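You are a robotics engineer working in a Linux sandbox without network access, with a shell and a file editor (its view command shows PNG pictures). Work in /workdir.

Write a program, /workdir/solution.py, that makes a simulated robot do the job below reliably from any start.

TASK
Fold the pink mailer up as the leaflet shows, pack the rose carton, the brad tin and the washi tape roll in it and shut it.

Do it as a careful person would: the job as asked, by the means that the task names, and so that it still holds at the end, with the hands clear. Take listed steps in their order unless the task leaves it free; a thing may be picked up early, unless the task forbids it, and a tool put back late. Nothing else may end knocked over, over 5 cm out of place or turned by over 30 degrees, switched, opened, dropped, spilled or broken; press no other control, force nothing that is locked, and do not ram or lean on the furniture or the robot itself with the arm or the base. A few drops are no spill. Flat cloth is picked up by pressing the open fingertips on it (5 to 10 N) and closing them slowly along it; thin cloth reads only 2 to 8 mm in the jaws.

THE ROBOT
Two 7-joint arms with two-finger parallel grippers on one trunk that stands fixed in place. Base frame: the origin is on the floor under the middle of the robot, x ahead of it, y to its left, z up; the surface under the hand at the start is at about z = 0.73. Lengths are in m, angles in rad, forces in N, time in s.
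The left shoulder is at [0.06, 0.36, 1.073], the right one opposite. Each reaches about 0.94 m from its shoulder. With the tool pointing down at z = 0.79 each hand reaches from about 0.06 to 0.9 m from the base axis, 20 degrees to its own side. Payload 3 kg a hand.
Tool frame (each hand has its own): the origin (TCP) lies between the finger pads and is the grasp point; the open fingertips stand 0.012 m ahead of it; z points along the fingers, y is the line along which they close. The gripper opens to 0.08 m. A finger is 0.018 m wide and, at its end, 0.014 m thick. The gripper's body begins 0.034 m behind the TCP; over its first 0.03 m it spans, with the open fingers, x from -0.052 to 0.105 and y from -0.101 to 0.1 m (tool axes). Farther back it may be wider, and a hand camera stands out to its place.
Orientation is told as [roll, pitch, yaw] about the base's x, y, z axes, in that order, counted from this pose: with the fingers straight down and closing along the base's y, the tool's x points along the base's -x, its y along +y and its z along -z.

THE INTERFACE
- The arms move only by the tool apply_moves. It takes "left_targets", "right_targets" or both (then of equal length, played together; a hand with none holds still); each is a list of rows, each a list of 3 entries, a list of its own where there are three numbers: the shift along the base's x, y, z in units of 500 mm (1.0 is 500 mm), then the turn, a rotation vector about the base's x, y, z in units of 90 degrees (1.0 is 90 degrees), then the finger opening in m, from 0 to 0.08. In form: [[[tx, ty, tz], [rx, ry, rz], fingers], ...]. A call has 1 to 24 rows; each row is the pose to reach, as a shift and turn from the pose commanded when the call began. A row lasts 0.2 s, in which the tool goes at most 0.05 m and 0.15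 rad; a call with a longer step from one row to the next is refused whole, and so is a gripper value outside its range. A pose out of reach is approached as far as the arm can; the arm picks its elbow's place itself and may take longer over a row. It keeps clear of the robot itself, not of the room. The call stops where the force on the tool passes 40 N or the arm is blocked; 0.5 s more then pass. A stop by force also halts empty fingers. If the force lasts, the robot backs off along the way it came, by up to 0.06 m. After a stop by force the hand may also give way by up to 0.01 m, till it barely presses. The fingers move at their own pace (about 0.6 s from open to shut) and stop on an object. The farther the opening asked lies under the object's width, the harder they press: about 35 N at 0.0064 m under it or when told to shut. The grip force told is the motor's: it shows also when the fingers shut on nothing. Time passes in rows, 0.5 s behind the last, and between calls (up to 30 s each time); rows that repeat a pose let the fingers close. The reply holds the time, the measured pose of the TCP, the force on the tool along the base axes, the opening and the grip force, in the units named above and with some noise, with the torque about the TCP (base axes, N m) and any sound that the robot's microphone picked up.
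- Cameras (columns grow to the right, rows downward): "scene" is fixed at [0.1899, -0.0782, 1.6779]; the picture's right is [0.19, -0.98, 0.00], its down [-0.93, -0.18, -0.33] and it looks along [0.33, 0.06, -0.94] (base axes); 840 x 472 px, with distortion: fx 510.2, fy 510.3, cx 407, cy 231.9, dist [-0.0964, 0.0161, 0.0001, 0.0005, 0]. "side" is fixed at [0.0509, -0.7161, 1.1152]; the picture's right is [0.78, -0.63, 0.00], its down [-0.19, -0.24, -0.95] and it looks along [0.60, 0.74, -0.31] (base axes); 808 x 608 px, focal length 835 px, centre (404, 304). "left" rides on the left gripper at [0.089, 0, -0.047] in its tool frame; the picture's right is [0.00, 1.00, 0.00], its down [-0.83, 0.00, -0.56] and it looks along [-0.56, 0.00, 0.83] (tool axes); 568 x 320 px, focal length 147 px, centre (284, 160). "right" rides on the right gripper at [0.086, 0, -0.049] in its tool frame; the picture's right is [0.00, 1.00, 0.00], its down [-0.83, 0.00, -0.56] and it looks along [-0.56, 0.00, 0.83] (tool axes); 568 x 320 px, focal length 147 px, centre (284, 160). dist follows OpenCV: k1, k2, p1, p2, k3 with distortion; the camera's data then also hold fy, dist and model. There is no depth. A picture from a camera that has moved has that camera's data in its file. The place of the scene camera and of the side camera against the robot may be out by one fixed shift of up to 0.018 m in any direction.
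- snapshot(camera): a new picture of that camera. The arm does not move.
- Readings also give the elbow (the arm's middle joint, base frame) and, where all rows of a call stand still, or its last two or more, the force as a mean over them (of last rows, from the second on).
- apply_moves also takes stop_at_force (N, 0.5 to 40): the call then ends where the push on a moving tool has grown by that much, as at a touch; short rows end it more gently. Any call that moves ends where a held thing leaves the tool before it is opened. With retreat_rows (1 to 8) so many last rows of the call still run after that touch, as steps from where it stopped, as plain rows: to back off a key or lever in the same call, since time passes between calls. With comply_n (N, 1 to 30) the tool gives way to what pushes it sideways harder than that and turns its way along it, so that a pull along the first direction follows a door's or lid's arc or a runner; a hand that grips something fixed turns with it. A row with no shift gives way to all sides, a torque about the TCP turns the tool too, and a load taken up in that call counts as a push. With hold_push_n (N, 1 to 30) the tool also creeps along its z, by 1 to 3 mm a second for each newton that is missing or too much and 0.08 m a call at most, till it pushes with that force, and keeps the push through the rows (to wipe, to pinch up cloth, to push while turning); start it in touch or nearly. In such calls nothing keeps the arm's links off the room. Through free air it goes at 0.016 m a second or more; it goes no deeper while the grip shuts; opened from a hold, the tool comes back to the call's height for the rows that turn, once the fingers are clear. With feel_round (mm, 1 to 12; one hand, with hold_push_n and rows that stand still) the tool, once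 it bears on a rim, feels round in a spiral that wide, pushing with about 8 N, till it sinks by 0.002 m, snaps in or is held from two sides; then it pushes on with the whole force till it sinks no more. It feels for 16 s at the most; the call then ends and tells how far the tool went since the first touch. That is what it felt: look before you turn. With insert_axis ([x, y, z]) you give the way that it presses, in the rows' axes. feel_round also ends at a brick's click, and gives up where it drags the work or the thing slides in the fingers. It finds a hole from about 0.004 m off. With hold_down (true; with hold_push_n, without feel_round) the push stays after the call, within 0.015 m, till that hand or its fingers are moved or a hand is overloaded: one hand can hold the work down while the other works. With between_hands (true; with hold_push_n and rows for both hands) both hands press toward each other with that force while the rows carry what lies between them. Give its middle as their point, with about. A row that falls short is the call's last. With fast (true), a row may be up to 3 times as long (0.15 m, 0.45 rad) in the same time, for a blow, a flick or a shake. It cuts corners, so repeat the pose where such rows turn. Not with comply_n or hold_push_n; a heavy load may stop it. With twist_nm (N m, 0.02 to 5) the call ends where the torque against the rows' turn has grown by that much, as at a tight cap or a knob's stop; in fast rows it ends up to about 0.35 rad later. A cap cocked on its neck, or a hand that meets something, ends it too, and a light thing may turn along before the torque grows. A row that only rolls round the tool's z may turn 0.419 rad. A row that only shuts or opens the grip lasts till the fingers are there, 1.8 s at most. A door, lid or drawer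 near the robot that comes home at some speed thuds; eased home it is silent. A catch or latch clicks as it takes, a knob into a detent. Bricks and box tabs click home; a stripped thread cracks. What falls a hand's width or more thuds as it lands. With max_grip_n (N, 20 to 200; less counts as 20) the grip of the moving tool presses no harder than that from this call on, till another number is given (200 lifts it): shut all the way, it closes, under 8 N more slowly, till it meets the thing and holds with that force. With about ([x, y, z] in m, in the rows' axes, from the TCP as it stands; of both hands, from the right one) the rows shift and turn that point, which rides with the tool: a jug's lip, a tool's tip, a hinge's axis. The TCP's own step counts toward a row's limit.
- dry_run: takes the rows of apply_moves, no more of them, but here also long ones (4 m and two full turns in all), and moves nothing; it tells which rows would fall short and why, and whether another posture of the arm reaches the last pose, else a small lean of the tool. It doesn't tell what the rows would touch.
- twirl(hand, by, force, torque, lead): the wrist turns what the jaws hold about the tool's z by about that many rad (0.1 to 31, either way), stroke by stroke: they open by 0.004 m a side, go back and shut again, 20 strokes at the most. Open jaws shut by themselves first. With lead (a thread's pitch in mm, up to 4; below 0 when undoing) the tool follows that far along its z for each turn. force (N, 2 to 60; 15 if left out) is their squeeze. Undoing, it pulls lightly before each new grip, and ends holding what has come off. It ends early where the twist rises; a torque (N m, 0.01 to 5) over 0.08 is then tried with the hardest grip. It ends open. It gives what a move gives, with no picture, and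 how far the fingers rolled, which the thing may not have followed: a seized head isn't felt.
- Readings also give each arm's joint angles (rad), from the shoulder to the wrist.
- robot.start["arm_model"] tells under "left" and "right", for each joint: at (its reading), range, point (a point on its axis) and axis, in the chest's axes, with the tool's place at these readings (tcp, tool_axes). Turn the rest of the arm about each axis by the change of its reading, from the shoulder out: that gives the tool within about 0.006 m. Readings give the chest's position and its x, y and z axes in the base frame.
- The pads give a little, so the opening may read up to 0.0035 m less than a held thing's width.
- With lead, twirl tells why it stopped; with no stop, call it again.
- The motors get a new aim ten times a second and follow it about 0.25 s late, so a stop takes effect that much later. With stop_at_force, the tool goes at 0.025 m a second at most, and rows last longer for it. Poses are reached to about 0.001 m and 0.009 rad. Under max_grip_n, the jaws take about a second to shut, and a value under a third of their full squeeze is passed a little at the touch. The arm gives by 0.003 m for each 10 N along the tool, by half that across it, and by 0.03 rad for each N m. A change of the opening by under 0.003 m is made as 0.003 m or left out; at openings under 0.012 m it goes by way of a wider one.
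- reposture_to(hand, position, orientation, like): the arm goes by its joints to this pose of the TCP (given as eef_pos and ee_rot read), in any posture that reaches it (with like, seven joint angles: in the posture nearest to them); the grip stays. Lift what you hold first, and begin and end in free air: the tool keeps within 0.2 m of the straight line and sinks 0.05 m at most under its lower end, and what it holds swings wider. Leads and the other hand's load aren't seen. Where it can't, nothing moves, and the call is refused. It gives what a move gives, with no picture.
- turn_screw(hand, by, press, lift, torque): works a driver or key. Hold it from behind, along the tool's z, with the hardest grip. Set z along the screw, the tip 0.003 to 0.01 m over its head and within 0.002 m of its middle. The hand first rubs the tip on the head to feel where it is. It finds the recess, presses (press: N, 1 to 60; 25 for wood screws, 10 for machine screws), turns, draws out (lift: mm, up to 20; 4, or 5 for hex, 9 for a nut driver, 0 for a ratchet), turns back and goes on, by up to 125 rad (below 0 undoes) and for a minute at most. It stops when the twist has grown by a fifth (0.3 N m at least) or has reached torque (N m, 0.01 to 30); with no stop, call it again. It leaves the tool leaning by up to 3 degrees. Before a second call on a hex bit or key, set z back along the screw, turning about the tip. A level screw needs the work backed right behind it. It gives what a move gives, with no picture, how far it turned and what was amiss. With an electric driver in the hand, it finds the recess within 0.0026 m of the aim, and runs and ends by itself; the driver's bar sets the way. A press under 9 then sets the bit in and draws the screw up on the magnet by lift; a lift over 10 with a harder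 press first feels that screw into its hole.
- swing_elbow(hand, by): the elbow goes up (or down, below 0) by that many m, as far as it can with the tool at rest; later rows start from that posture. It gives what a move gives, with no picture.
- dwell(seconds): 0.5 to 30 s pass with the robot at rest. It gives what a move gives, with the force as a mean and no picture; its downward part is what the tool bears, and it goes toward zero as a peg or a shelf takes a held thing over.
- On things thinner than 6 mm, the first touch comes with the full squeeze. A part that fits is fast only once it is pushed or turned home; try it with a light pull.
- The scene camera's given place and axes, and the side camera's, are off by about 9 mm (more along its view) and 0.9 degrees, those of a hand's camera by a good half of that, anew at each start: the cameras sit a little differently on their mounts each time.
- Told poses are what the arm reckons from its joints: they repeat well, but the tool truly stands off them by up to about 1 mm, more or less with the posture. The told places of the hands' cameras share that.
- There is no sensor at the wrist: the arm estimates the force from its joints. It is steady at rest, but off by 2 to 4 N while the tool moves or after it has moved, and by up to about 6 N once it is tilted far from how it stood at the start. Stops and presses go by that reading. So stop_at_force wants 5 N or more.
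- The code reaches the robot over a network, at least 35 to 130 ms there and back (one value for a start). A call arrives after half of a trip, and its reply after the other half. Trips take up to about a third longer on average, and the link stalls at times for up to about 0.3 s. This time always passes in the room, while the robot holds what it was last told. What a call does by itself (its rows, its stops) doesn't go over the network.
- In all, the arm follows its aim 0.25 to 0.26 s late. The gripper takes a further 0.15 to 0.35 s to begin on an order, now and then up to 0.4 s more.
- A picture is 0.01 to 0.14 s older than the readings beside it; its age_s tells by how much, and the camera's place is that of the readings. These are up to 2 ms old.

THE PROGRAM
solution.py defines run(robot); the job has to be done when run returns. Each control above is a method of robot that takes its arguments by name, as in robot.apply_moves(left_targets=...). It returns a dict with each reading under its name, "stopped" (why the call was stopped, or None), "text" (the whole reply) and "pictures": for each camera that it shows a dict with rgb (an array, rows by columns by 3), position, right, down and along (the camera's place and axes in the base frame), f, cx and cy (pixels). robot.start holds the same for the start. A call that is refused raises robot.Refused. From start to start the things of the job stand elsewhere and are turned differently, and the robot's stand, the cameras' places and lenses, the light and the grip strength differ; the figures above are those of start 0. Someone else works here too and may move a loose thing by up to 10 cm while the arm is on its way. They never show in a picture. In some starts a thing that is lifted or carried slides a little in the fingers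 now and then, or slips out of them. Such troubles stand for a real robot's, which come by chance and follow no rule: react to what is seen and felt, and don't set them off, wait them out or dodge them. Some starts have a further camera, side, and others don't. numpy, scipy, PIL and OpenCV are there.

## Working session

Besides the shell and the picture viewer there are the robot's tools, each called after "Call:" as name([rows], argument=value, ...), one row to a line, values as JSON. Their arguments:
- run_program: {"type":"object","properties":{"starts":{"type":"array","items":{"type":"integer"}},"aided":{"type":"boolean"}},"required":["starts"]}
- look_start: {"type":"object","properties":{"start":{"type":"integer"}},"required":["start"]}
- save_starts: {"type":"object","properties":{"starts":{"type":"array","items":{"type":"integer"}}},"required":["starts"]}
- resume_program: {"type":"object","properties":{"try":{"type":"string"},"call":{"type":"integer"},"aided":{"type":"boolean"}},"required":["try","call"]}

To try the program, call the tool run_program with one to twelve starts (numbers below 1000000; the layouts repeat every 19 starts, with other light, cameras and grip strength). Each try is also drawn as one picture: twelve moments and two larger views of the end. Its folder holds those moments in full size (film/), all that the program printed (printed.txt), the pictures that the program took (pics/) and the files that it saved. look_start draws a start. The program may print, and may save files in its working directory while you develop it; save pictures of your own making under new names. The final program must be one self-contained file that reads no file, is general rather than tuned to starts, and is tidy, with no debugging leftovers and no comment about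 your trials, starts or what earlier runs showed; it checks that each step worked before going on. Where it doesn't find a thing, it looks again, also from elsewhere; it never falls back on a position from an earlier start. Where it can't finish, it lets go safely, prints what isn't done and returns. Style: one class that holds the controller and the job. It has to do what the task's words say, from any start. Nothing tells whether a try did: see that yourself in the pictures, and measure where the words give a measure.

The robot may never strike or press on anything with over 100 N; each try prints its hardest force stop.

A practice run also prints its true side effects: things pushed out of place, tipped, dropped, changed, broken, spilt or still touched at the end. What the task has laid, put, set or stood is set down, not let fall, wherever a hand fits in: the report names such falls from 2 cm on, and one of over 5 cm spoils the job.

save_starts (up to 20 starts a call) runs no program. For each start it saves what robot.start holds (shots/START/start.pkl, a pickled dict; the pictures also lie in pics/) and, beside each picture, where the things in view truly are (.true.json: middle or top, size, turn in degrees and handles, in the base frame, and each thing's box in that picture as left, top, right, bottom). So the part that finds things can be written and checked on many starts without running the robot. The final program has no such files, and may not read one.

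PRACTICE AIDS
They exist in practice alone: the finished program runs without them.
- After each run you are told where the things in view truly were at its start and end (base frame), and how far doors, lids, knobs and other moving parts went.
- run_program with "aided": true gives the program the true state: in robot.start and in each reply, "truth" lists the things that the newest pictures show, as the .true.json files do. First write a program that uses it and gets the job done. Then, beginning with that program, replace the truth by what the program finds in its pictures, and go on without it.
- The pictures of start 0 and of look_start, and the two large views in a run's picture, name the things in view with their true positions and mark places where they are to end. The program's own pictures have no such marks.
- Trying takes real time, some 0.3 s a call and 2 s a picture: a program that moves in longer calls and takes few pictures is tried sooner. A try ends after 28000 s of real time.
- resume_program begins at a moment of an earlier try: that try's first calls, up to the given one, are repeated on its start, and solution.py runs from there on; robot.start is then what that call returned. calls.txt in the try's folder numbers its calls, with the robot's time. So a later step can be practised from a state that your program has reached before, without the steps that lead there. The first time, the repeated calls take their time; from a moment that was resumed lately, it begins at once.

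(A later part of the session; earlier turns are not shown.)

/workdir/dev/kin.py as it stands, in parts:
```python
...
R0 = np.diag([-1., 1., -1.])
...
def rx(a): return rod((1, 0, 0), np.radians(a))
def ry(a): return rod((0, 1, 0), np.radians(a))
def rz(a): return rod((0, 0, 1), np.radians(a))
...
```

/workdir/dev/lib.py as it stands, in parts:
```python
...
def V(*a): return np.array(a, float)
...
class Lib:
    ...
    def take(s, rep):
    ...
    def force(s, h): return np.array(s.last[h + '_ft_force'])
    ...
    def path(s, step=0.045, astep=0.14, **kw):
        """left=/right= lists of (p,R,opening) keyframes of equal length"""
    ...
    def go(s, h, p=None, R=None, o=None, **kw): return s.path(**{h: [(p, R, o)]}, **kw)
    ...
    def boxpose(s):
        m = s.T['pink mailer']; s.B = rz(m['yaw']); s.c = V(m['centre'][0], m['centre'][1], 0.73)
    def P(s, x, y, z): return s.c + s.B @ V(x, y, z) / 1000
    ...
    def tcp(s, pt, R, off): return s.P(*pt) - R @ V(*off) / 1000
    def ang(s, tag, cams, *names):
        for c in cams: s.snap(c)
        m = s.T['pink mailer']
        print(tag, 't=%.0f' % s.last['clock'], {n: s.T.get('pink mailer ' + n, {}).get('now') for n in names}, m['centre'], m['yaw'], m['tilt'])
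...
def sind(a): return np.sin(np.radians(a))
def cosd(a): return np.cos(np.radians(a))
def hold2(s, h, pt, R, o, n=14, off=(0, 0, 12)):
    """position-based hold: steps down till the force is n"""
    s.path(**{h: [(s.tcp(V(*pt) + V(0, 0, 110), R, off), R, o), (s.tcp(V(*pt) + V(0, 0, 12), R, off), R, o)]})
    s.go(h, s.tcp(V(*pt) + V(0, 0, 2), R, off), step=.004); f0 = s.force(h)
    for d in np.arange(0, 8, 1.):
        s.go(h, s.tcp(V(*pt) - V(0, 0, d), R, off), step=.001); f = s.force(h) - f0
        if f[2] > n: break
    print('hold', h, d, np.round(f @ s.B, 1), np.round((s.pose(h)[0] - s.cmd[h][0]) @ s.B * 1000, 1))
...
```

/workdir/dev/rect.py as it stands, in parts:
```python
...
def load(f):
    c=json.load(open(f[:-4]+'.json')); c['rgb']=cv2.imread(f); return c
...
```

```bash
cd /workdir
cat >> dev/lib.py <<'E'
def chain(L, A):
    """tip (outward, up), last panel's angle of a chain hinged at (0, 1.5)"""
    p = V(0, 1.5); t = 0
    for l, a in zip(L, A): t += a; p = p + l * V(cosd(t), sind(t))
    return p, t
def edge_pt(L, A, tilt, slide, pre):
    """finger's leading lower edge (outward, up) for a chain at angles A"""
    p, t = chain(L, A); c = p + 1.5 * V(sind(t), -cosd(t)); b = max(t, 90 - tilt)
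    return c - slide * V(cosd(b), sind(b)) - pre * V(cosd(t), sind(t))
E
cat > dev/e4.py <<'E'
def front(s, tests):
    B = s.B; h = 'left'; X = -35; off = (0, 14, 12)
    s.go('left', V(.4, .4, 1.0), rz(-45) @ R0, 0.)
    s.hold2('right', (25, 20, 3), B @ rz(90) @ ry(15) @ R0, 0.08, n=18, off=(-8, 0, 11.5))
    def key(a, back=0, up=0):
        tilt = np.interp(a, [0, 8, 30, 60], [0, 0, 18, 25]); R = B @ rx(tilt) @ R0
        u, z = edge_pt([52.5], [a], tilt, np.interp(a, [0, 15, 60, 90], [-.4, -.4, 8, 12]), np.interp(a, [0, 20, 45], [3.5, 3.5, 0]))
        return (s.tcp((X, -51.5 - u - back, z + up), R, off), R, 0.)
    def arc(a0, a1, d=3): s.path(**{h: [key(a) for a in np.linspace(a0, a1, int(abs(a1 - a0) / d) + 2)[1:]]})
    s.go(h, *key(0, 30, 120)); s.go(h, *key(0, 8, 15)); s.go(h, *key(0, 8), step=.004); f0 = s.force(h)
    s.go(h, *key(0), step=.002); print('pre', (s.force(h) - f0) @ B)
    N = ('front wall',); a0 = 0
    for a in (10, 25, 45):
        arc(a0, a); a0 = a; s.ang(str(a), [h], *N); print('   ', (s.force(h) - f0) @ B)
    for a in tests:
        arc(a0, a); s.ang(str(a), [h], *N); print('   ', (s.force(h) - f0) @ B); a0 = a - 45; arc(a, a0, 8); s.ang('rel', [h], *N)
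    s.take(s.r.dwell(seconds=20)); s.ang('rel20', [h], *N)
    s.go(h, *key(a0, 20, 100)); s.go(h, s.P(-250, -20, 200), B @ R0)
    s.go('right', s.cmd['right'][0] + V(0, 0, .15)); s.go('right', s.P(150, 150, 200))
def back(s, tests):
    B = s.B; h = 'right'; X = 10; off = (9, 0, 12)
    s.hold2('left', (-170, 0, 3), B @ R0, 0.06, n=18)
    def key(a, back=0, up=0):
        tilt = np.interp(a, [0, 5, 25], [0, 0, 20]); R = B @ rz(90) @ ry(tilt) @ R0
        e = min(a, 27); A = [a, .7 * e, .25 * e]
        u, z = edge_pt([53, 99.6, 46], A, tilt, np.interp(a, [0, 8, 45, 70], [-.4, -.4, 12, 25]), np.interp(a, [0, 10, 30], [2, 1, 0]))
        return (s.tcp((X, 51.5 + u + back, z + up), R, off), R, 0.)
    def arc(a0, a1, d=2): s.path(**{h: [key(a) for a in np.linspace(a0, a1, int(abs(a1 - a0) / d) + 2)[1:]]})
    s.go(h, *key(0, 0, 120)); s.go(h, *key(0, 8, 15)); s.go(h, *key(0, 8), step=.004); f0 = s.force(h)
    s.go(h, *key(0), step=.002); print('pre', (s.force(h) - f0) @ B)
    N = ('back wall', 'lid', 'tuck flap', 'left inner wall'); a0 = 0
    for a in (4, 12, 30, 60):
        arc(a0, a, 1 if a < 13 else 3); a0 = a; s.ang(str(a), ['left', 'side'], *N)
    for a in tests:
        arc(a0, a, 4); s.ang(str(a), ['left', 'side'], *N); a0 = a - 55; arc(a, a0, 8); s.ang('rel', ['left', 'side'], *N)
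def run(robot):
    s = Lib(robot); s.boxpose()
    front(s, (70, 90, 110, 118)); back(s, (95, 115))
E
cat dev/lib.py dev/e4.py > solution.py
```

```text
(no output)
```

Call:
run_program(starts=[6], aided=true)

```text
start 6: the program crashed; ended at 16 s after 11 calls; force stops 0; side effects: swap box is still touched; picture: runs/008_start6/film.png
truly, at the start (base frame, m): pink mailer middle [0.463, -0.129, 0.731], turned -77.0 degrees; rose carton middle [0.435, 0.184, 0.746], turned 128.0 degrees; pink mailer inside top [0.467, -0.128, 0.733], turned -77.0 degrees; brad tin middle [0.511, 0.231, 0.746], turned 122.0 degrees; washi tape roll middle [0.588, 0.279, 0.746], turned 122.0 degrees; pink mailer right lid wing middle [0.635, -0.182, 0.731], turned to 0.0 degrees (shut 90.0, open 0.0); pink mailer lid middle [0.614, -0.094, 0.731], turned to -0.0 degrees (shut 90.0, open 0.0); small project board middle [0.511, 0.231, 0.733], turned 122.0 degrees; pink mailer back wall middle [0.539, -0.111, 0.731], turned to -0.0 degrees (shut 90.0, open 0.0); pink mailer right back ear middle [0.561, -0.211, 0.731], turned to 0.0 degrees (shut 90.0, open 0.0); pink mailer tuck flap middle [0.684, -0.077, 0.731], turned to -0.0 degrees (shut 90.0, open 0.0); pink mailer right outer wall middle [0.488, -0.236, 0.731], turned to -0.0 degrees (shut 90.0, open 0.0); pink mailer left lid wing middle [0.594, -0.005, 0.731], turned to 0.0 degrees (shut 90.0, open 0.0); pink mailer right wall top middle [0.495, -0.265, 0.731], turned to -0.0 degrees (shut 90.0, open 0.0); pink mailer left back ear middle [0.515, -0.012, 0.731], turned to 0.0 degrees (shut 90.0, open 0.0); pink mailer right inner wall middle [0.502, -0.293, 0.731], turned to -0.0 degrees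 (shut 90.0, open 0.0)
truly, at the end (base frame, m): pink mailer middle [0.464, -0.129, 0.731], turned -77.0 degrees; rose carton middle [0.435, 0.184, 0.746], turned 128.0 degrees; pink mailer inside top [0.467, -0.128, 0.733], turned -77.0 degrees; brad tin middle [0.511, 0.231, 0.746], turned 122.0 degrees; washi tape roll middle [0.588, 0.279, 0.746], turned 122.0 degrees; pink mailer back wall middle [0.54, -0.111, 0.731], turned to 0.0 degrees (shut 90.0, open 0.0); pink mailer right outer wall middle [0.489, -0.236, 0.731], turned to 0.0 degrees (shut 90.0, open 0.0); pink mailer front wall middle [0.388, -0.147, 0.732], turned to 0.0 degrees (shut 90.0, open 0.0); pink mailer right back ear middle [0.561, -0.211, 0.731], turned to 0.0 degrees (shut 90.0, open 0.0); pink mailer right wall top middle [0.495, -0.265, 0.732], turned to -0.0 degrees (shut 90.0, open 0.0); pink mailer right front ear middle [0.412, -0.246, 0.732], turned to 0.0 degrees (shut 90.0, open 0.0); pink mailer left outer wall middle [0.438, -0.022, 0.731], turned to 0.0 degrees (shut 90.0, open 0.0); pink mailer left back ear middle [0.515, -0.012, 0.732], turned to 0.0 degrees (shut 90.0, open 0.0); pink mailer lid middle [0.614, -0.094, 0.731], turned to -0.0 degrees (shut 90.0, open 0.0); pink mailer right inner wall middle [0.502, -0.293, 0.732], turned to -0.0 degrees (shut 90.0, open 0.0); pink mailer right lid wing middle [0.635, -0.182, 0.732], turned to 0.0 degrees (shut 90.0, open 0.0)
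truly, parts that move: pink mailer right lid wing turns from 90 (shut) to 0 (open) degrees: 0 at the start, 0 to 0 on the way, 0 at the end; pink mailer lid turns from 90 (shut) to 0 (open) degrees: -0 at the start, -0 to -0 on the way, -0 at the end; pink mailer back wall turns from 90 (shut) to 0 (open) degrees: -0 at the start, -0 to -0 on the way, 0 at the end; pink mailer right back ear turns from 90 (shut) to 0 (open) degrees: 0 at the start, 0 to 0 on the way, 0 at the end; pink mailer tuck flap turns from 90 (shut) to 0 (open) degrees: -0 at the start, -0 to -0 on the way, -0 at the end; pink mailer right outer wall turns from 90 (shut) to 0 (open) degrees: -0 at the start, -0 to -0 on the way, 0 at the end; pink mailer left lid wing turns from 90 (shut) to 0 (open) degrees: 0 at the start, 0 to 0 on the way, 0 at the end; pink mailer right wall top turns from 90 (shut) to 0 (open) degrees: -0 at the start, -0 to -0 on the way, -0 at the end
hold right 6.0 [ 1.9 -7.9 19.9] [0.2 0.1 6.9]
   SHORT
       []
    t=16.0 l p=[ 0.3259 -0.0517  0.8824] err=[11.6 75.7 20. ] aerr=4.6 F=[1.  1.2 0.5] o=0.0000
[[0.642, 0.166, 0.346, 2.429, -0.112, 0.562, -0.187]]
Traceback (most recent call last):
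  File "solution.py", line 147, in run
    front(s, (70, 90, 110, 118)); back(s, (95, 115))
    ~~~~~^^^^^^^^^^^^^^^^^^^^^^^
  File "solution.py", line 119, in front
    s.go(h, *key(0, 30, 120)); s.go(h, *key(0, 8, 15)); s.go(h, *key(0, 8), step=.004); f0 = s.force(h)
    ~~~~^^^^^^^^^^^^^^^^^^^^^
  File "solution.py", line 65, in go
    def go(s, h, p=None, R=None, o=None, **kw): return s.path(**{h: [(p, R, o)]}, **kw)
                                                       ~~~~~~^^^^^^^^^^^^^^^^^^^^^^^^^^
  File "solution.py", line 63, in path
    raise SystemError('short')
SystemError: short
```

```bash
cd /workdir; ls runs/008_start6/film; python3 -c "
import cv2,glob
f=sorted(glob.glob('runs/008_start6/film/*'))[-1]; im=cv2.imread(f); print(im.shape); cv2.imwrite('v/a.png',im)"
```

```text
00_0s.png
01_0s.png
02_5s.png
03_5s.png
04_5s.png
05_11s.png
06_11s.png
07_16s.png
08_16s.png
09_16s.png
10_16s.png
11_16s.png
(400, 640, 3)
```

View /workdir/v/a.png

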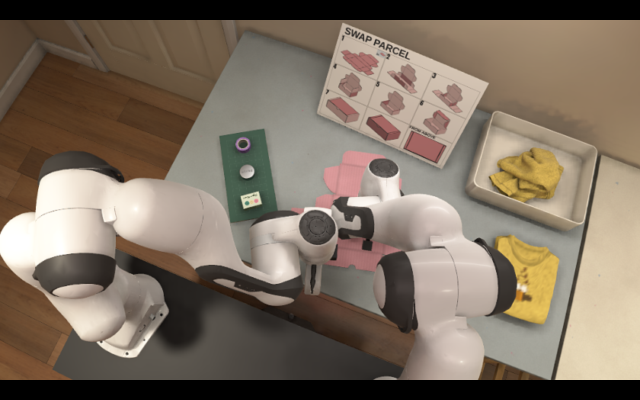

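```bash
cd /workdir; ls; echo ------; cat dev/lib.py; echo ------; cat dev/e4.py; echo -----; cat dev/kin.py; echo -----; cat dev/rect.py
```

```text
dev
pics
runs
shots
solution.py
start0
v
------
import numpy as np, cv2, json, pickle, time
from scipy.spatial.transform import Rotation as Rot
np.set_printoptions(precision=4, suppress=True, linewidth=200)
R0 = np.diag([-1., 1., -1.])
def rx(a): return Rot.from_euler('x', a, degrees=True).as_matrix()
def ry(a): return Rot.from_euler('y', a, degrees=True).as_matrix()
def rz(a): return Rot.from_euler('z', a, degrees=True).as_matrix()
def V(*a): return np.array(a, float)
HANDS = ('left', 'right')
class Lib:
    def __init__(s, robot):
        s.r = robot; s.last = robot.start; s.cmd = {}; s.T = {}; s.n = 0
        for h in HANDS:
            p, R = s.pose(h); s.cmd[h] = [p, R, s.last[h + '_opening']]
        s.take(robot.start)
    def take(s, rep):
        if 'left_eef_pos' in rep: s.last = rep
        t = rep.get('truth')
        if t:
            if isinstance(t, dict):
                for v in t.values():
                    if isinstance(v, dict): v = v.get('things', [])
                    if isinstance(v, list):
                        for x in v: s.T[x['name']] = x
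            else:
                for x in t: s.T[x['name']] = x
        return rep
    def pose(s, h):
        return np.array(s.last[h + '_eef_pos'], float), Rot.from_euler('xyz', s.last[h + '_ee_rot']).as_matrix() @ R0
    def force(s, h): return np.array(s.last[h + '_ft_force'])
    def sync(s, h): s.cmd[h][0], s.cmd[h][1] = s.pose(h)
    def snap(s, cam):
        rep = s.take(s.r.snapshot(camera=cam)); return rep['pictures'][cam]
    def path(s, step=0.045, astep=0.14, **kw):
        """left=/right= lists of (p,R,opening) keyframes of equal length"""
        keys = {h: kw.pop(h) for h in HANDS if h in kw}
        cur = {h: list(s.cmd[h]) for h in keys}; rows = {h: [] for h in keys}
        for i in range(len(next(iter(keys.values())))):
            n = 1; tgt = {}
            for h in keys:
                k = keys[h][i]; k = [cur[h][j] if k[j] is None else k[j] for j in range(3)]; tgt[h] = k
                n = max(n, int(np.ceil(np.linalg.norm(k[0] - cur[h][0]) / step)), int(np.ceil(Rot.from_matrix(k[1] @ cur[h][1].T).magnitude() / astep)))
            for h in keys:
                k = tgt[h]; w = Rot.from_matrix(k[1] @ cur[h][1].T).as_rotvec()
                for j in range(1, n + 1):
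                    rows[h].append([cur[h][0] + (k[0] - cur[h][0]) * j / n, Rot.from_rotvec(w * j / n).as_matrix() @ cur[h][1], k[2]])
                cur[h] = k
        N = len(next(iter(rows.values()))); nc = int(np.ceil(N / 24)); a = 0
        for c in range(nc):
            b = int(round(N * (c + 1) / nc)); args = dict(kw)
            for h in keys:
                p0, Q0, _ = s.cmd[h]
                args[h + '_targets'] = [[((p - p0) / .5).tolist(), (Rot.from_matrix(R @ Q0.T).as_rotvec() / (np.pi / 2)).tolist(), float(np.clip(o, 0, .08))] for p, R, o in rows[h][a:b]]
            rep = s.take(s.r.apply_moves(**args)); s.n += 1
            for h in keys: s.cmd[h] = list(rows[h][b - 1])
            a = b
            if rep['stopped']:
                print('   STOP', rep['stopped'])
                for h in keys: s.sync(h)
                break
            if any(np.linalg.norm(s.pose(h)[0] - s.cmd[h][0]) > .008 for h in keys):
                print('   SHORT'); s.tail(rep); s.show('   ', keys); print([s.last[h + '_joint angles'] for h in keys])
                raise SystemError('short')
        return rep
    def go(s, h, p=None, R=None, o=None, **kw): return s.path(**{h: [(p, R, o)]}, **kw)
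    def show(s, tag, hs=HANDS):
        for h in hs:
            p, R = s.pose(h); e = (p - s.cmd[h][0]) * 1000
            print('%s t=%.1f %s p=%s err=%s aerr=%.1f F=%s o=%.4f' % (tag, s.last['clock'], h[0], p, np.round(e, 1), np.degrees(Rot.from_matrix(R @ s.cmd[h][1].T).magnitude()), np.round(s.force(h), 1), s.last[h + '_opening']))
    def boxpose(s):
        m = s.T['pink mailer']; s.B = rz(m['yaw']); s.c = V(m['centre'][0], m['centre'][1], 0.73)
    def P(s, x, y, z): return s.c + s.B @ V(x, y, z) / 1000
    def angles(s, tag=''):
        print(tag, 'ANG', {n[12:].replace('right ', 'R').replace('left ', 'L'): t['now'] for n, t in s.T.items() if 'now' in t}, {k: s.T['pink mailer'][k] for k in ('centre', 'yaw', 'tilt')})
    def press(s, h, n=8, rows=6, **kw):
        o = s.cmd[h][2]
        rep = s.take(s.r.apply_moves(**{h + '_targets': [[[0, 0, 0], [0, 0, 0], o]] * rows}, hold_push_n=n, **kw))
        if rep['stopped']: print('   STOP', rep['stopped'])
        return rep
    def tail(s, rep): print('      ', [l for l in rep['text'].split('\n') if not l.startswith(('left', 'right', 'chest', 'clock'))])
    def tcp(s, pt, R, off): return s.P(*pt) - R @ V(*off) / 1000
    def ang(s, tag, cams, *names):
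        for c in cams: s.snap(c)
        m = s.T['pink mailer']
        print(tag, 't=%.0f' % s.last['clock'], {n: s.T.get('pink mailer ' + n, {}).get('now') for n in names}, m['centre'], m['yaw'], m['tilt'])
    def hold(s, h, pt, R, o, n=10, off=(0, 0, 12)):
        s.path(**{h: [(s.tcp(V(*pt) + V(0, 0, 110), R, off), R, o), (s.tcp(V(*pt) + V(0, 0, 12), R, off), R, o)]})
        s.go(h, s.tcp(V(*pt) + V(0, 0, 2), R, off), step=.004)
        s.press(h, n, 10, hold_down=True); s.sync(h)
def sind(a): return np.sin(np.radians(a))
def cosd(a): return np.cos(np.radians(a))
def hold2(s, h, pt, R, o, n=14, off=(0, 0, 12)):
    """position-based hold: steps down till the force is n"""
    s.path(**{h: [(s.tcp(V(*pt) + V(0, 0, 110), R, off), R, o), (s.tcp(V(*pt) + V(0, 0, 12), R, off), R, o)]})
    s.go(h, s.tcp(V(*pt) + V(0, 0, 2), R, off), step=.004); f0 = s.force(h)
    for d in np.arange(0, 8, 1.):
        s.go(h, s.tcp(V(*pt) - V(0, 0, d), R, off), step=.001); f = s.force(h) - f0
        if f[2] > n: break
    print('hold', h, d, np.round(f @ s.B, 1), np.round((s.pose(h)[0] - s.cmd[h][0]) @ s.B * 1000, 1))
Lib.hold2 = hold2
def chain(L, A):
    """tip (outward, up), last panel's angle of a chain hinged at (0, 1.5)"""
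    p = V(0, 1.5); t = 0
    for l, a in zip(L, A): t += a; p = p + l * V(cosd(t), sind(t))
    return p, t
def edge_pt(L, A, tilt, slide, pre):
    """finger's leading lower edge (outward, up) for a chain at angles A"""
    p, t = chain(L, A); c = p + 1.5 * V(sind(t), -cosd(t)); b = max(t, 90 - tilt)
    return c - slide * V(cosd(b), sind(b)) - pre * V(cosd(t), sind(t))
------
def front(s, tests):
    B = s.B; h = 'left'; X = -35; off = (0, 14, 12)
    s.go('left', V(.4, .4, 1.0), rz(-45) @ R0, 0.)
    s.hold2('right', (25, 20, 3), B @ rz(90) @ ry(15) @ R0, 0.08, n=18, off=(-8, 0, 11.5))
    def key(a, back=0, up=0):
        tilt = np.interp(a, [0, 8, 30, 60], [0, 0, 18, 25]); R = B @ rx(tilt) @ R0
        u, z = edge_pt([52.5], [a], tilt, np.interp(a, [0, 15, 60, 90], [-.4, -.4, 8, 12]), np.interp(a, [0, 20, 45], [3.5, 3.5, 0]))
        return (s.tcp((X, -51.5 - u - back, z + up), R, off), R, 0.)
    def arc(a0, a1, d=3): s.path(**{h: [key(a) for a in np.linspace(a0, a1, int(abs(a1 - a0) / d) + 2)[1:]]})
    s.go(h, *key(0, 30, 120)); s.go(h, *key(0, 8, 15)); s.go(h, *key(0, 8), step=.004); f0 = s.force(h)
    s.go(h, *key(0), step=.002); print('pre', (s.force(h) - f0) @ B)
    N = ('front wall',); a0 = 0
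    for a in (10, 25, 45):
        arc(a0, a); a0 = a; s.ang(str(a), [h], *N); print('   ', (s.force(h) - f0) @ B)
    for a in tests:
        arc(a0, a); s.ang(str(a), [h], *N); print('   ', (s.force(h) - f0) @ B); a0 = a - 45; arc(a, a0, 8); s.ang('rel', [h], *N)
    s.take(s.r.dwell(seconds=20)); s.ang('rel20', [h], *N)
    s.go(h, *key(a0, 20, 100)); s.go(h, s.P(-250, -20, 200), B @ R0)
    s.go('right', s.cmd['right'][0] + V(0, 0, .15)); s.go('right', s.P(150, 150, 200))
def back(s, tests):
    B = s.B; h = 'right'; X = 10; off = (9, 0, 12)
    s.hold2('left', (-170, 0, 3), B @ R0, 0.06, n=18)
    def key(a, back=0, up=0):
        tilt = np.interp(a, [0, 5, 25], [0, 0, 20]); R = B @ rz(90) @ ry(tilt) @ R0
        e = min(a, 27); A = [a, .7 * e, .25 * e]
        u, z = edge_pt([53, 99.6, 46], A, tilt, np.interp(a, [0, 8, 45, 70], [-.4, -.4, 12, 25]), np.interp(a, [0, 10, 30], [2, 1, 0]))
        return (s.tcp((X, 51.5 + u + back, z + up), R, off), R, 0.)
    def arc(a0, a1, d=2): s.path(**{h: [key(a) for a in np.linspace(a0, a1, int(abs(a1 - a0) / d) + 2)[1:]]})
    s.go(h, *key(0, 0, 120)); s.go(h, *key(0, 8, 15)); s.go(h, *key(0, 8), step=.004); f0 = s.force(h)
    s.go(h, *key(0), step=.002); print('pre', (s.force(h) - f0) @ B)
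    N = ('back wall', 'lid', 'tuck flap', 'left inner wall'); a0 = 0
    for a in (4, 12, 30, 60):
        arc(a0, a, 1 if a < 13 else 3); a0 = a; s.ang(str(a), ['left', 'side'], *N)
    for a in tests:
        arc(a0, a, 4); s.ang(str(a), ['left', 'side'], *N); a0 = a - 55; arc(a, a0, 8); s.ang('rel', ['left', 'side'], *N)
def run(robot):
    s = Lib(robot); s.boxpose()
    front(s, (70, 90, 110, 118)); back(s, (95, 115))
-----
import numpy as np, pickle
from scipy.spatial.transform import Rotation as Rot
R0 = np.diag([-1., 1., -1.])
def rod(a, t):
    K = np.array([[0, -a[2], a[1]], [a[2], 0, -a[0]], [-a[1], a[0], 0]]); return np.eye(3) + np.sin(t) * K + (1 - np.cos(t)) * K @ K
def rx(a): return rod((1, 0, 0), np.radians(a))
def ry(a): return rod((0, 1, 0), np.radians(a))
def rz(a): return rod((0, 0, 1), np.radians(a))
class Arm:
    def __init__(s, m, chest=(0, 0, 1.0731)):
        s.at = np.array(m['at']); s.lim = np.array(m['range']); s.pt = np.array(m['point']) + chest; s.ax = np.array(m['axis']); s.ax /= np.linalg.norm(s.ax, axis=1)[:, None]
        s.tcp = np.array(m['tcp']) + chest; s.R = Rot.from_matrix(np.array(m['tool_axes']).T).as_matrix()
    def fk(s, q):
        R = np.eye(3); t = np.zeros(3); P = []; A = []
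        for i in range(7):
            P.append(R @ s.pt[i] + t); A.append(R @ s.ax[i]); Q = rod(s.ax[i], q[i] - s.at[i]); t = t + R @ (s.pt[i] - Q @ s.pt[i]); R = R @ Q
        return R @ s.tcp + t, R @ s.R, np.array(P), np.array(A)
    def ik(s, p, R, q, it=30, lock3=None):
        q = q.copy()
        for _ in range(it):
            c, Q, P, A = s.fk(q); e = np.r_[p - c, .3 * Rot.from_matrix(R @ Q.T).as_rotvec()]
            if np.linalg.norm(e) < 2e-4: break
            J = np.vstack([np.cross(A, c - P).T, .3 * A.T])
            if lock3 is not None: J[:, 2] = 0; q[2] = lock3
            d = J.T @ np.linalg.solve(J @ J.T + 1e-4 * np.eye(6), e); q += d * min(1, .4 / np.abs(d).max())
        return q, np.linalg.norm(e)
    def follow(s, q, p1, R1, n=8, **kw):
        p0, Q0, _, _ = s.fk(q); w = Rot.from_matrix(R1 @ Q0.T).as_rotvec()
        for k in range(1, n + 1): q, e = s.ik(p0 + (p1 - p0) * k / n, Rot.from_rotvec(w * k / n).as_matrix() @ Q0, q, **kw)
        return q, e
st = pickle.load(open('/workdir/shots/0/start.pkl', 'rb'))
ARM = {h: Arm(st['arm_model'][h]) for h in ('left', 'right')}
-----
import cv2, numpy as np, json, sys
def load(f):
    c=json.load(open(f[:-4]+'.json')); c['rgb']=cv2.imread(f); return c
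def project(c,P):
    d=np.asarray(P)-np.array(c['position']); z=d@np.array(c['along']); x=d@np.array(c['right'])/z; y=d@np.array(c['down'])/z
    if 'dist' in c:
        k1,k2,p1,p2,k3=c['dist']; r=x*x+y*y; g=1+k1*r+k2*r*r+k3*r**3
        x,y=x*g+2*p1*x*y+p2*(r+2*x*x), y*g+p1*(r+2*y*y)+2*p2*x*y
    return np.stack([c['cx']+c['f']*x,c['cy']+c.get('fy',c['f'])*y],-1)
def rect(c,cen,yaw,x0,x1,y0,y1,s,z=.733):
    X,Y=np.meshgrid(np.arange(x0,x1,1/s),np.arange(y1,y0,-1/s)); a=np.radians(yaw)
    P=np.stack([cen[0]+(X*np.cos(a)-Y*np.sin(a))/1000,cen[1]+(X*np.sin(a)+Y*np.cos(a))/1000,np.full_like(X,z)],-1)
    uv=(project(c,P)-.5).astype(np.float32)
    return cv2.remap(c['rgb'],uv[...,0],uv[...,1],cv2.INTER_CUBIC)
```

View /workdir/start0/pics/000_scene.png

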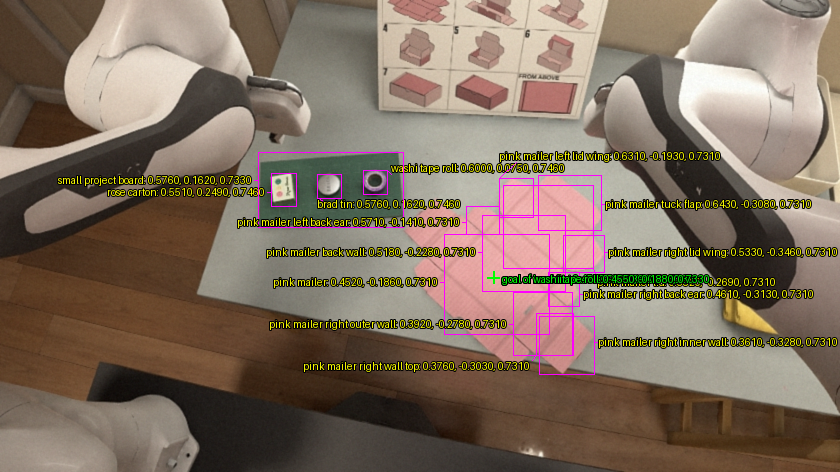

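View /workdir/start0/pics/000_side.png

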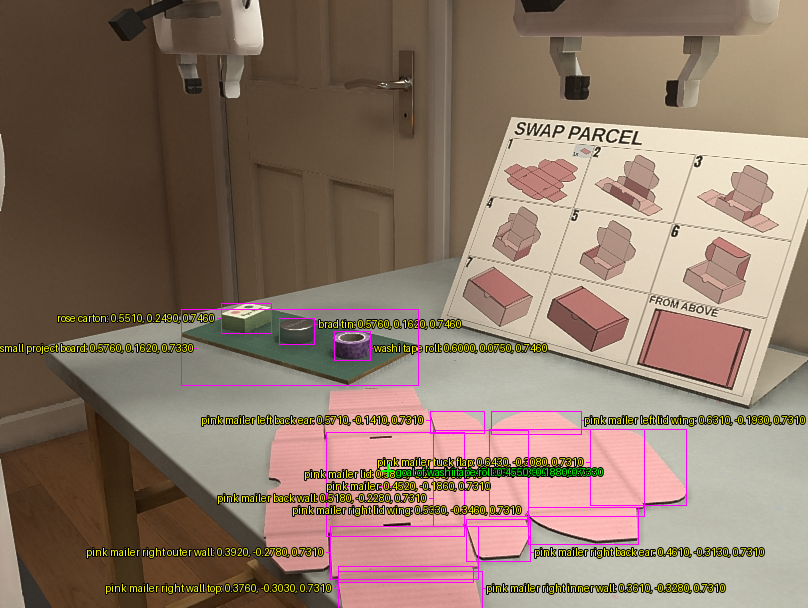

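```bash
cd /workdir; cat > dev/e5.py <<'EOF'
def dry(s, h, p, R, n=24):
    p0, Q0, o = s.cmd[h]; w = Rot.from_matrix(R @ Q0.T).as_rotvec()
    rows = [[((p - p0) * k / n / .5).tolist(), (w * k / n / (np.pi / 2)).tolist(), o] for k in range(1, n + 1)]
    return s.r.dry_run(**{h + '_targets': rows})
def run(robot):
    s = Lib(robot); s.boxpose()
    s.go('left', V(.45, .3, .95), R0, 0.); s.go('right', V(.45, -.2, .95), R0, 0.)
    s.go('left', V(.45, .1, .95))
    r = dry(s, 'left', V(.45, -.14, .95), R0); print(r)
    s.go('left', None, rz(-90) @ R0)
    r = dry(s, 'left', V(.45, -.14, .95), rz(-90) @ R0); print(r)
    r = dry(s, 'right', V(.25, -.3, .95), ry(-30) @ R0); print(r)
    r = dry(s, 'right', V(.45, -.3, .95), R0); print(r)
EOF
cat dev/lib.py dev/e5.py > solution.py; ls runs/008 runs/008/*| head -40
```

```text
ls: cannot access 'runs/008': No such file or directory
ls: cannot access 'runs/008/*': No such file or directory
```

Call:
run_program(starts=[6], aided=true)

```text
start 6: the program ran to its end; ended at 10 s after 8 calls; force stops 0; side effects: none; picture: runs/009_start6/film.png
truly, at the start (base frame, m): pink mailer middle [0.463, -0.129, 0.731], turned -77.0 degrees; rose carton middle [0.435, 0.184, 0.746], turned 128.0 degrees; pink mailer inside top [0.467, -0.128, 0.733], turned -77.0 degrees; brad tin middle [0.511, 0.231, 0.746], turned 122.0 degrees; washi tape roll middle [0.588, 0.279, 0.746], turned 122.0 degrees; pink mailer right lid wing middle [0.635, -0.182, 0.731], turned to 0.0 degrees (shut 90.0, open 0.0); pink mailer lid middle [0.614, -0.094, 0.731], turned to -0.0 degrees (shut 90.0, open 0.0); small project board middle [0.511, 0.231, 0.733], turned 122.0 degrees; pink mailer back wall middle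 [0.539, -0.111, 0.731], turned to -0.0 degrees (shut 90.0, open 0.0); pink mailer right back ear middle [0.561, -0.211, 0.731], turned to 0.0 degrees (shut 90.0, open 0.0); pink mailer tuck flap middle [0.684, -0.077, 0.731], turned to -0.0 degrees (shut 90.0, open 0.0); pink mailer right outer wall middle [0.488, -0.236, 0.731], turned to -0.0 degrees (shut 90.0, open 0.0); pink mailer left lid wing middle [0.594, -0.005, 0.731], turned to 0.0 degrees (shut 90.0, open 0.0); pink mailer right wall top middle [0.495, -0.265, 0.731], turned to -0.0 degrees (shut 90.0, open 0.0); pink mailer left back ear middle [0.515, -0.012, 0.731], turned to 0.0 degrees (shut 90.0, open 0.0); pink mailer right inner wall middle [0.502, -0.293, 0.731], turned to -0.0 degrees (shut 90.0, open 0.0)
truly, at the end (base frame, m): pink mailer middle [0.463, -0.129, 0.731], turned -77.0 degrees; rose carton middle [0.435, 0.184, 0.746], turned 128.0 degrees; pink mailer inside top [0.467, -0.128, 0.733], turned -77.0 degrees; brad tin middle [0.511, 0.231, 0.746], turned 122.0 degrees; washi tape roll middle [0.588, 0.279, 0.746], turned 122.0 degrees; pink mailer right outer wall middle [0.488, -0.236, 0.731], turned to -0.0 degrees (shut 90.0, open 0.0); pink mailer right front ear middle [0.412, -0.246, 0.731], turned to -0.0 degrees (shut 90.0, open 0.0); pink mailer left inner wall middle [0.425, 0.035, 0.731], turned to -0.0 degrees (shut 90.0, open 0.0); pink mailer right wall top middle [0.495, -0.265, 0.731], turned to -0.0 degrees (shut 90.0, open 0.0); pink mailer front wall middle [0.388, -0.147, 0.731], turned to 0.0 degrees (shut 90.0, open 0.0); pink mailer left wall top middle [0.431, 0.007, 0.731], turned to -0.0 degrees (shut 90.0, open 0.0); pink mailer right inner wall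 middle [0.502, -0.293, 0.731], turned to -0.0 degrees (shut 90.0, open 0.0); pink mailer right back ear middle [0.561, -0.211, 0.731], turned to 0.0 degrees (shut 90.0, open 0.0); pink mailer left outer wall middle [0.438, -0.022, 0.731], turned to -0.0 degrees (shut 90.0, open 0.0); pink mailer back wall middle [0.539, -0.111, 0.731], turned to -0.0 degrees (shut 90.0, open 0.0); pink mailer left back ear middle [0.515, -0.012, 0.731], turned to 0.0 degrees (shut 90.0, open 0.0)
truly, parts that move: pink mailer right lid wing turns from 90 (shut) to 0 (open) degrees: 0 at the start, 0 to 0 on the way, 0 at the end; pink mailer lid turns from 90 (shut) to 0 (open) degrees: -0 at the start, -0 to -0 on the way, -0 at the end; pink mailer back wall turns from 90 (shut) to 0 (open) degrees: -0 at the start, -0 to -0 on the way, -0 at the end; pink mailer right back ear turns from 90 (shut) to 0 (open) degrees: 0 at the start, 0 to 0 on the way, 0 at the end; pink mailer tuck flap turns from 90 (shut) to 0 (open) degrees: -0 at the start, -0 to -0 on the way, -0 at the end; pink mailer right outer wall turns from 90 (shut) to 0 (open) degrees: -0 at the start, -0 to -0 on the way, -0 at the end; pink mailer left lid wing turns from 90 (shut) to 0 (open) degrees: 0 at the start, 0 to 0 on the way, 0 at the end; pink mailer right wall top turns from 90 (shut) to 0 (open) degrees: -0 at the start, -0 to -0 on the way, -0 at the end
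aw': 122.0, 'tilt': 0, 'foot_top_z': [0.736, 0.756]}, {'name': 'washi tape roll', 'centre': [0.588, 0.279, 0.746], 'size': [0.044, 0.044, 0.02], 'yaw': 122.0, 'tilt': 0, 'foot_top_z': [0.736, 0.756]}, {'name': 'pink mailer right outer wall', 'centre': [0.488, -0.236, 0.731], 'moves': 'turns', 'axis': [-0.97, -0.23, 0.0], 'pivot': [0.482, -0.21, 0.731], 'now': -0.0, 'shut_open': [90.0, 0.0]}, {'name': 'pink mailer right front ear', 'centre': [0.412, -0.246, 0.731], 'handles': [[0.42, -0.262, 0.731]], 'moves': 'turns', 'axis': [-0.97, -0.23, 0.0], 'pivot': [0.405, -0.225, 0.731], 'now': -0.0, 'shut_open': [90.0, 0.0]}, {'name': 'pink mailer left inner wall', 'centre': [0.425, 0.035, 0.731], 'handles': [[0.421, 0.053, 0.731]], 'moves': 'turns', 'axis': [0.97, 0.23, 0.0], 'pivot': [0.431, 0.01, 0.731], 'now': -0.0, 'shut_open': [90.0, 0.0]}, {'name': 'pink mailer right wall top', 'centre': [0.495, -0.265, 0.731], 'moves': 'turns', 'axis': [-0.97, -0.23, 0.0], 'pivot': [0.494, -0.262, 0.731], 'now': -0.0, 'shut_open': [90.0, 0.0]}, {'name': 'pink mailer front wall', 'centre': [0.388, -0.147, 0.731], 'moves': 'turns', 'axis': [-0.23, 0.97, 0.0], 'pivot': [0.413, -0.141, 0.731], 'now': 0.0, 'shut_open': [90.0, 0.0]}, {'name': 'pink mailer left wall top', 'centre': [0.431, 0.007, 0.731], 'moves': 'turns', 'axis': [0.97, 0.23, 0.0], 'pivot': [0.432, 0.004, 0.731], 'now': -0.0, 'shut_open': [90.0, 0.0]}, {'name': 'pink mailer right inner wall', 'centre': [0.502, -0.293, 0.731], 'handles': [[0.506, -0.311, 0.731]], 'moves': 'turns', 'axis': [-0.97, -0.23, 0.0], 'pivot': [0.496, -0.268, 0.731], 'now': -0.0, 'shut_open': [90.0, 0.0]}, {'name': 'pink mailer right back ear', 'centre': [0.561, -0.211, 0.731], 'handles': [[0.561, -0.229, 0.731]], 'moves': 'turns', 'axis': [-0.97, -0.23,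 0.0], 'pivot': [0.558, -0.189, 0.731], 'now': 0.0, 'shut_open': [90.0, 0.0]}, {'name': 'pink mailer left outer wall', 'centre': [0.438, -0.022, 0.731], 'moves': 'turns', 'axis': [0.97, 0.23, 0.0], 'pivot': [0.444, -0.048, 0.731], 'now': -0.0, 'shut_open': [90.0, 0.0]}, {'name': 'pink mailer back wall', 'centre': [0.539, -0.111, 0.731], 'moves': 'turns', 'axis': [0.23, -0.97, 0.0], 'pivot': [0.514, -0.117, 0.731], 'now': -0.0, 'shut_open': [90.0, 0.0]}, {'name': 'pink mailer left back ear', 'centre': [0.515, -0.012, 0.731], 'handles': [[0.507, 0.004, 0.731]], 'moves': 'turns', 'axis': [0.97, 0.23, 0.0], 'pivot': [0.522, -0.033, 0.731], 'now': 0.0, 'shut_open': [90.0, 0.0]}], 'pictures': {}}
```

```bash
cd /workdir; sed -e "s/'truth':.*//" runs/009_start6/printed.txt | cut -c1-900; ls runs; python3 -c "
import json
for t in json.load(open('shots/6/pics/000_scene.true.json')) if isinstance(json.load(open('shots/6/pics/000_scene.true.json')),list) else json.load(open('shots/6/pics/000_scene.true.json'))['things']:
    if 'handles' in t: print(t['name'],t['centre'],t['handles'])
"
```

```text
{'stopped': None, 'text': 'left hand would fall short: row 21, 22, 23, 24 (row 21: the arm would meet the other arm; short by 0.01 m and 0.0 rad; no clear posture reaches the last pose from here; it does with the tool turned by [-0.524, 0.0, 0.0] rad about the base axes)', 'left hand would fall short': 'row 21, 22, 23, 24 (row 21: the arm would meet the other arm; short by 0.01 m and 0.0 rad; no clear posture reaches the last pose from here; it does with the tool turned by [-0.524, 0.0, 0.0] rad about the base axes)', 
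{'stopped': None, 'text': 'left hand would fall short: row 21, 22, 23, 24 (row 21: the arm would meet the other arm; short by 0.009 m and 0.0 rad; no clear posture reaches the last pose from here; it does with the tool turned by [-0.262, 0.0, 0.0] rad about the base axes)', 'left hand would fall short': 'row 21, 22, 23, 24 (row 21: the arm would meet the other arm; short by 0.009 m and 0.0 rad; no clear posture reaches the last pose from here; it does with the tool turned by [-0.262, 0.0, 0.0] rad about the base axes)', 
{'stopped': None, 'text': 'right hand would fall short: row 13, 14, 15, 16, 17, 18, 19, 20, 21, 22, 23, 24 (row 13: joint 4 at its end (1 is at the shoulder); short by 0.009 m and 0.017 rad; no clear posture reaches the last pose from here; it does with the tool turned by [-0.227, 0.0, -0.14] rad about the base axes)', 'right hand would fall short': 'row 13, 14, 15, 16, 17, 18, 19, 20, 21, 22, 23, 24 (row 13: joint 4 at its end (1 is at the shoulder); short by 0.009 m and 0.017 rad; no clear posture reaches the last pose from here; it does with the tool turned by [-0.227, 0.0, -0.14] rad about the base axes)', 
{'stopped': None, 'text': 'every row is in reach', 'every row is in reach': '', 
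002_start16
003_start2
004_start7
005_start7
006_start6
007_start6
008_start6
009_start6
pink mailer right lid wing [0.635, -0.182, 0.731] [[0.65, -0.196, 0.731]]
pink mailer right back ear [0.561, -0.211, 0.731] [[0.561, -0.229, 0.731]]
pink mailer tuck flap [0.684, -0.077, 0.731] [[0.699, -0.074, 0.731]]
pink mailer left lid wing [0.594, -0.005, 0.731] [[0.6, 0.014, 0.731]]
pink mailer left back ear [0.515, -0.012, 0.731] [[0.507, 0.004, 0.731]]
pink mailer right inner wall [0.502, -0.293, 0.731] [[0.506, -0.311, 0.731]]
```

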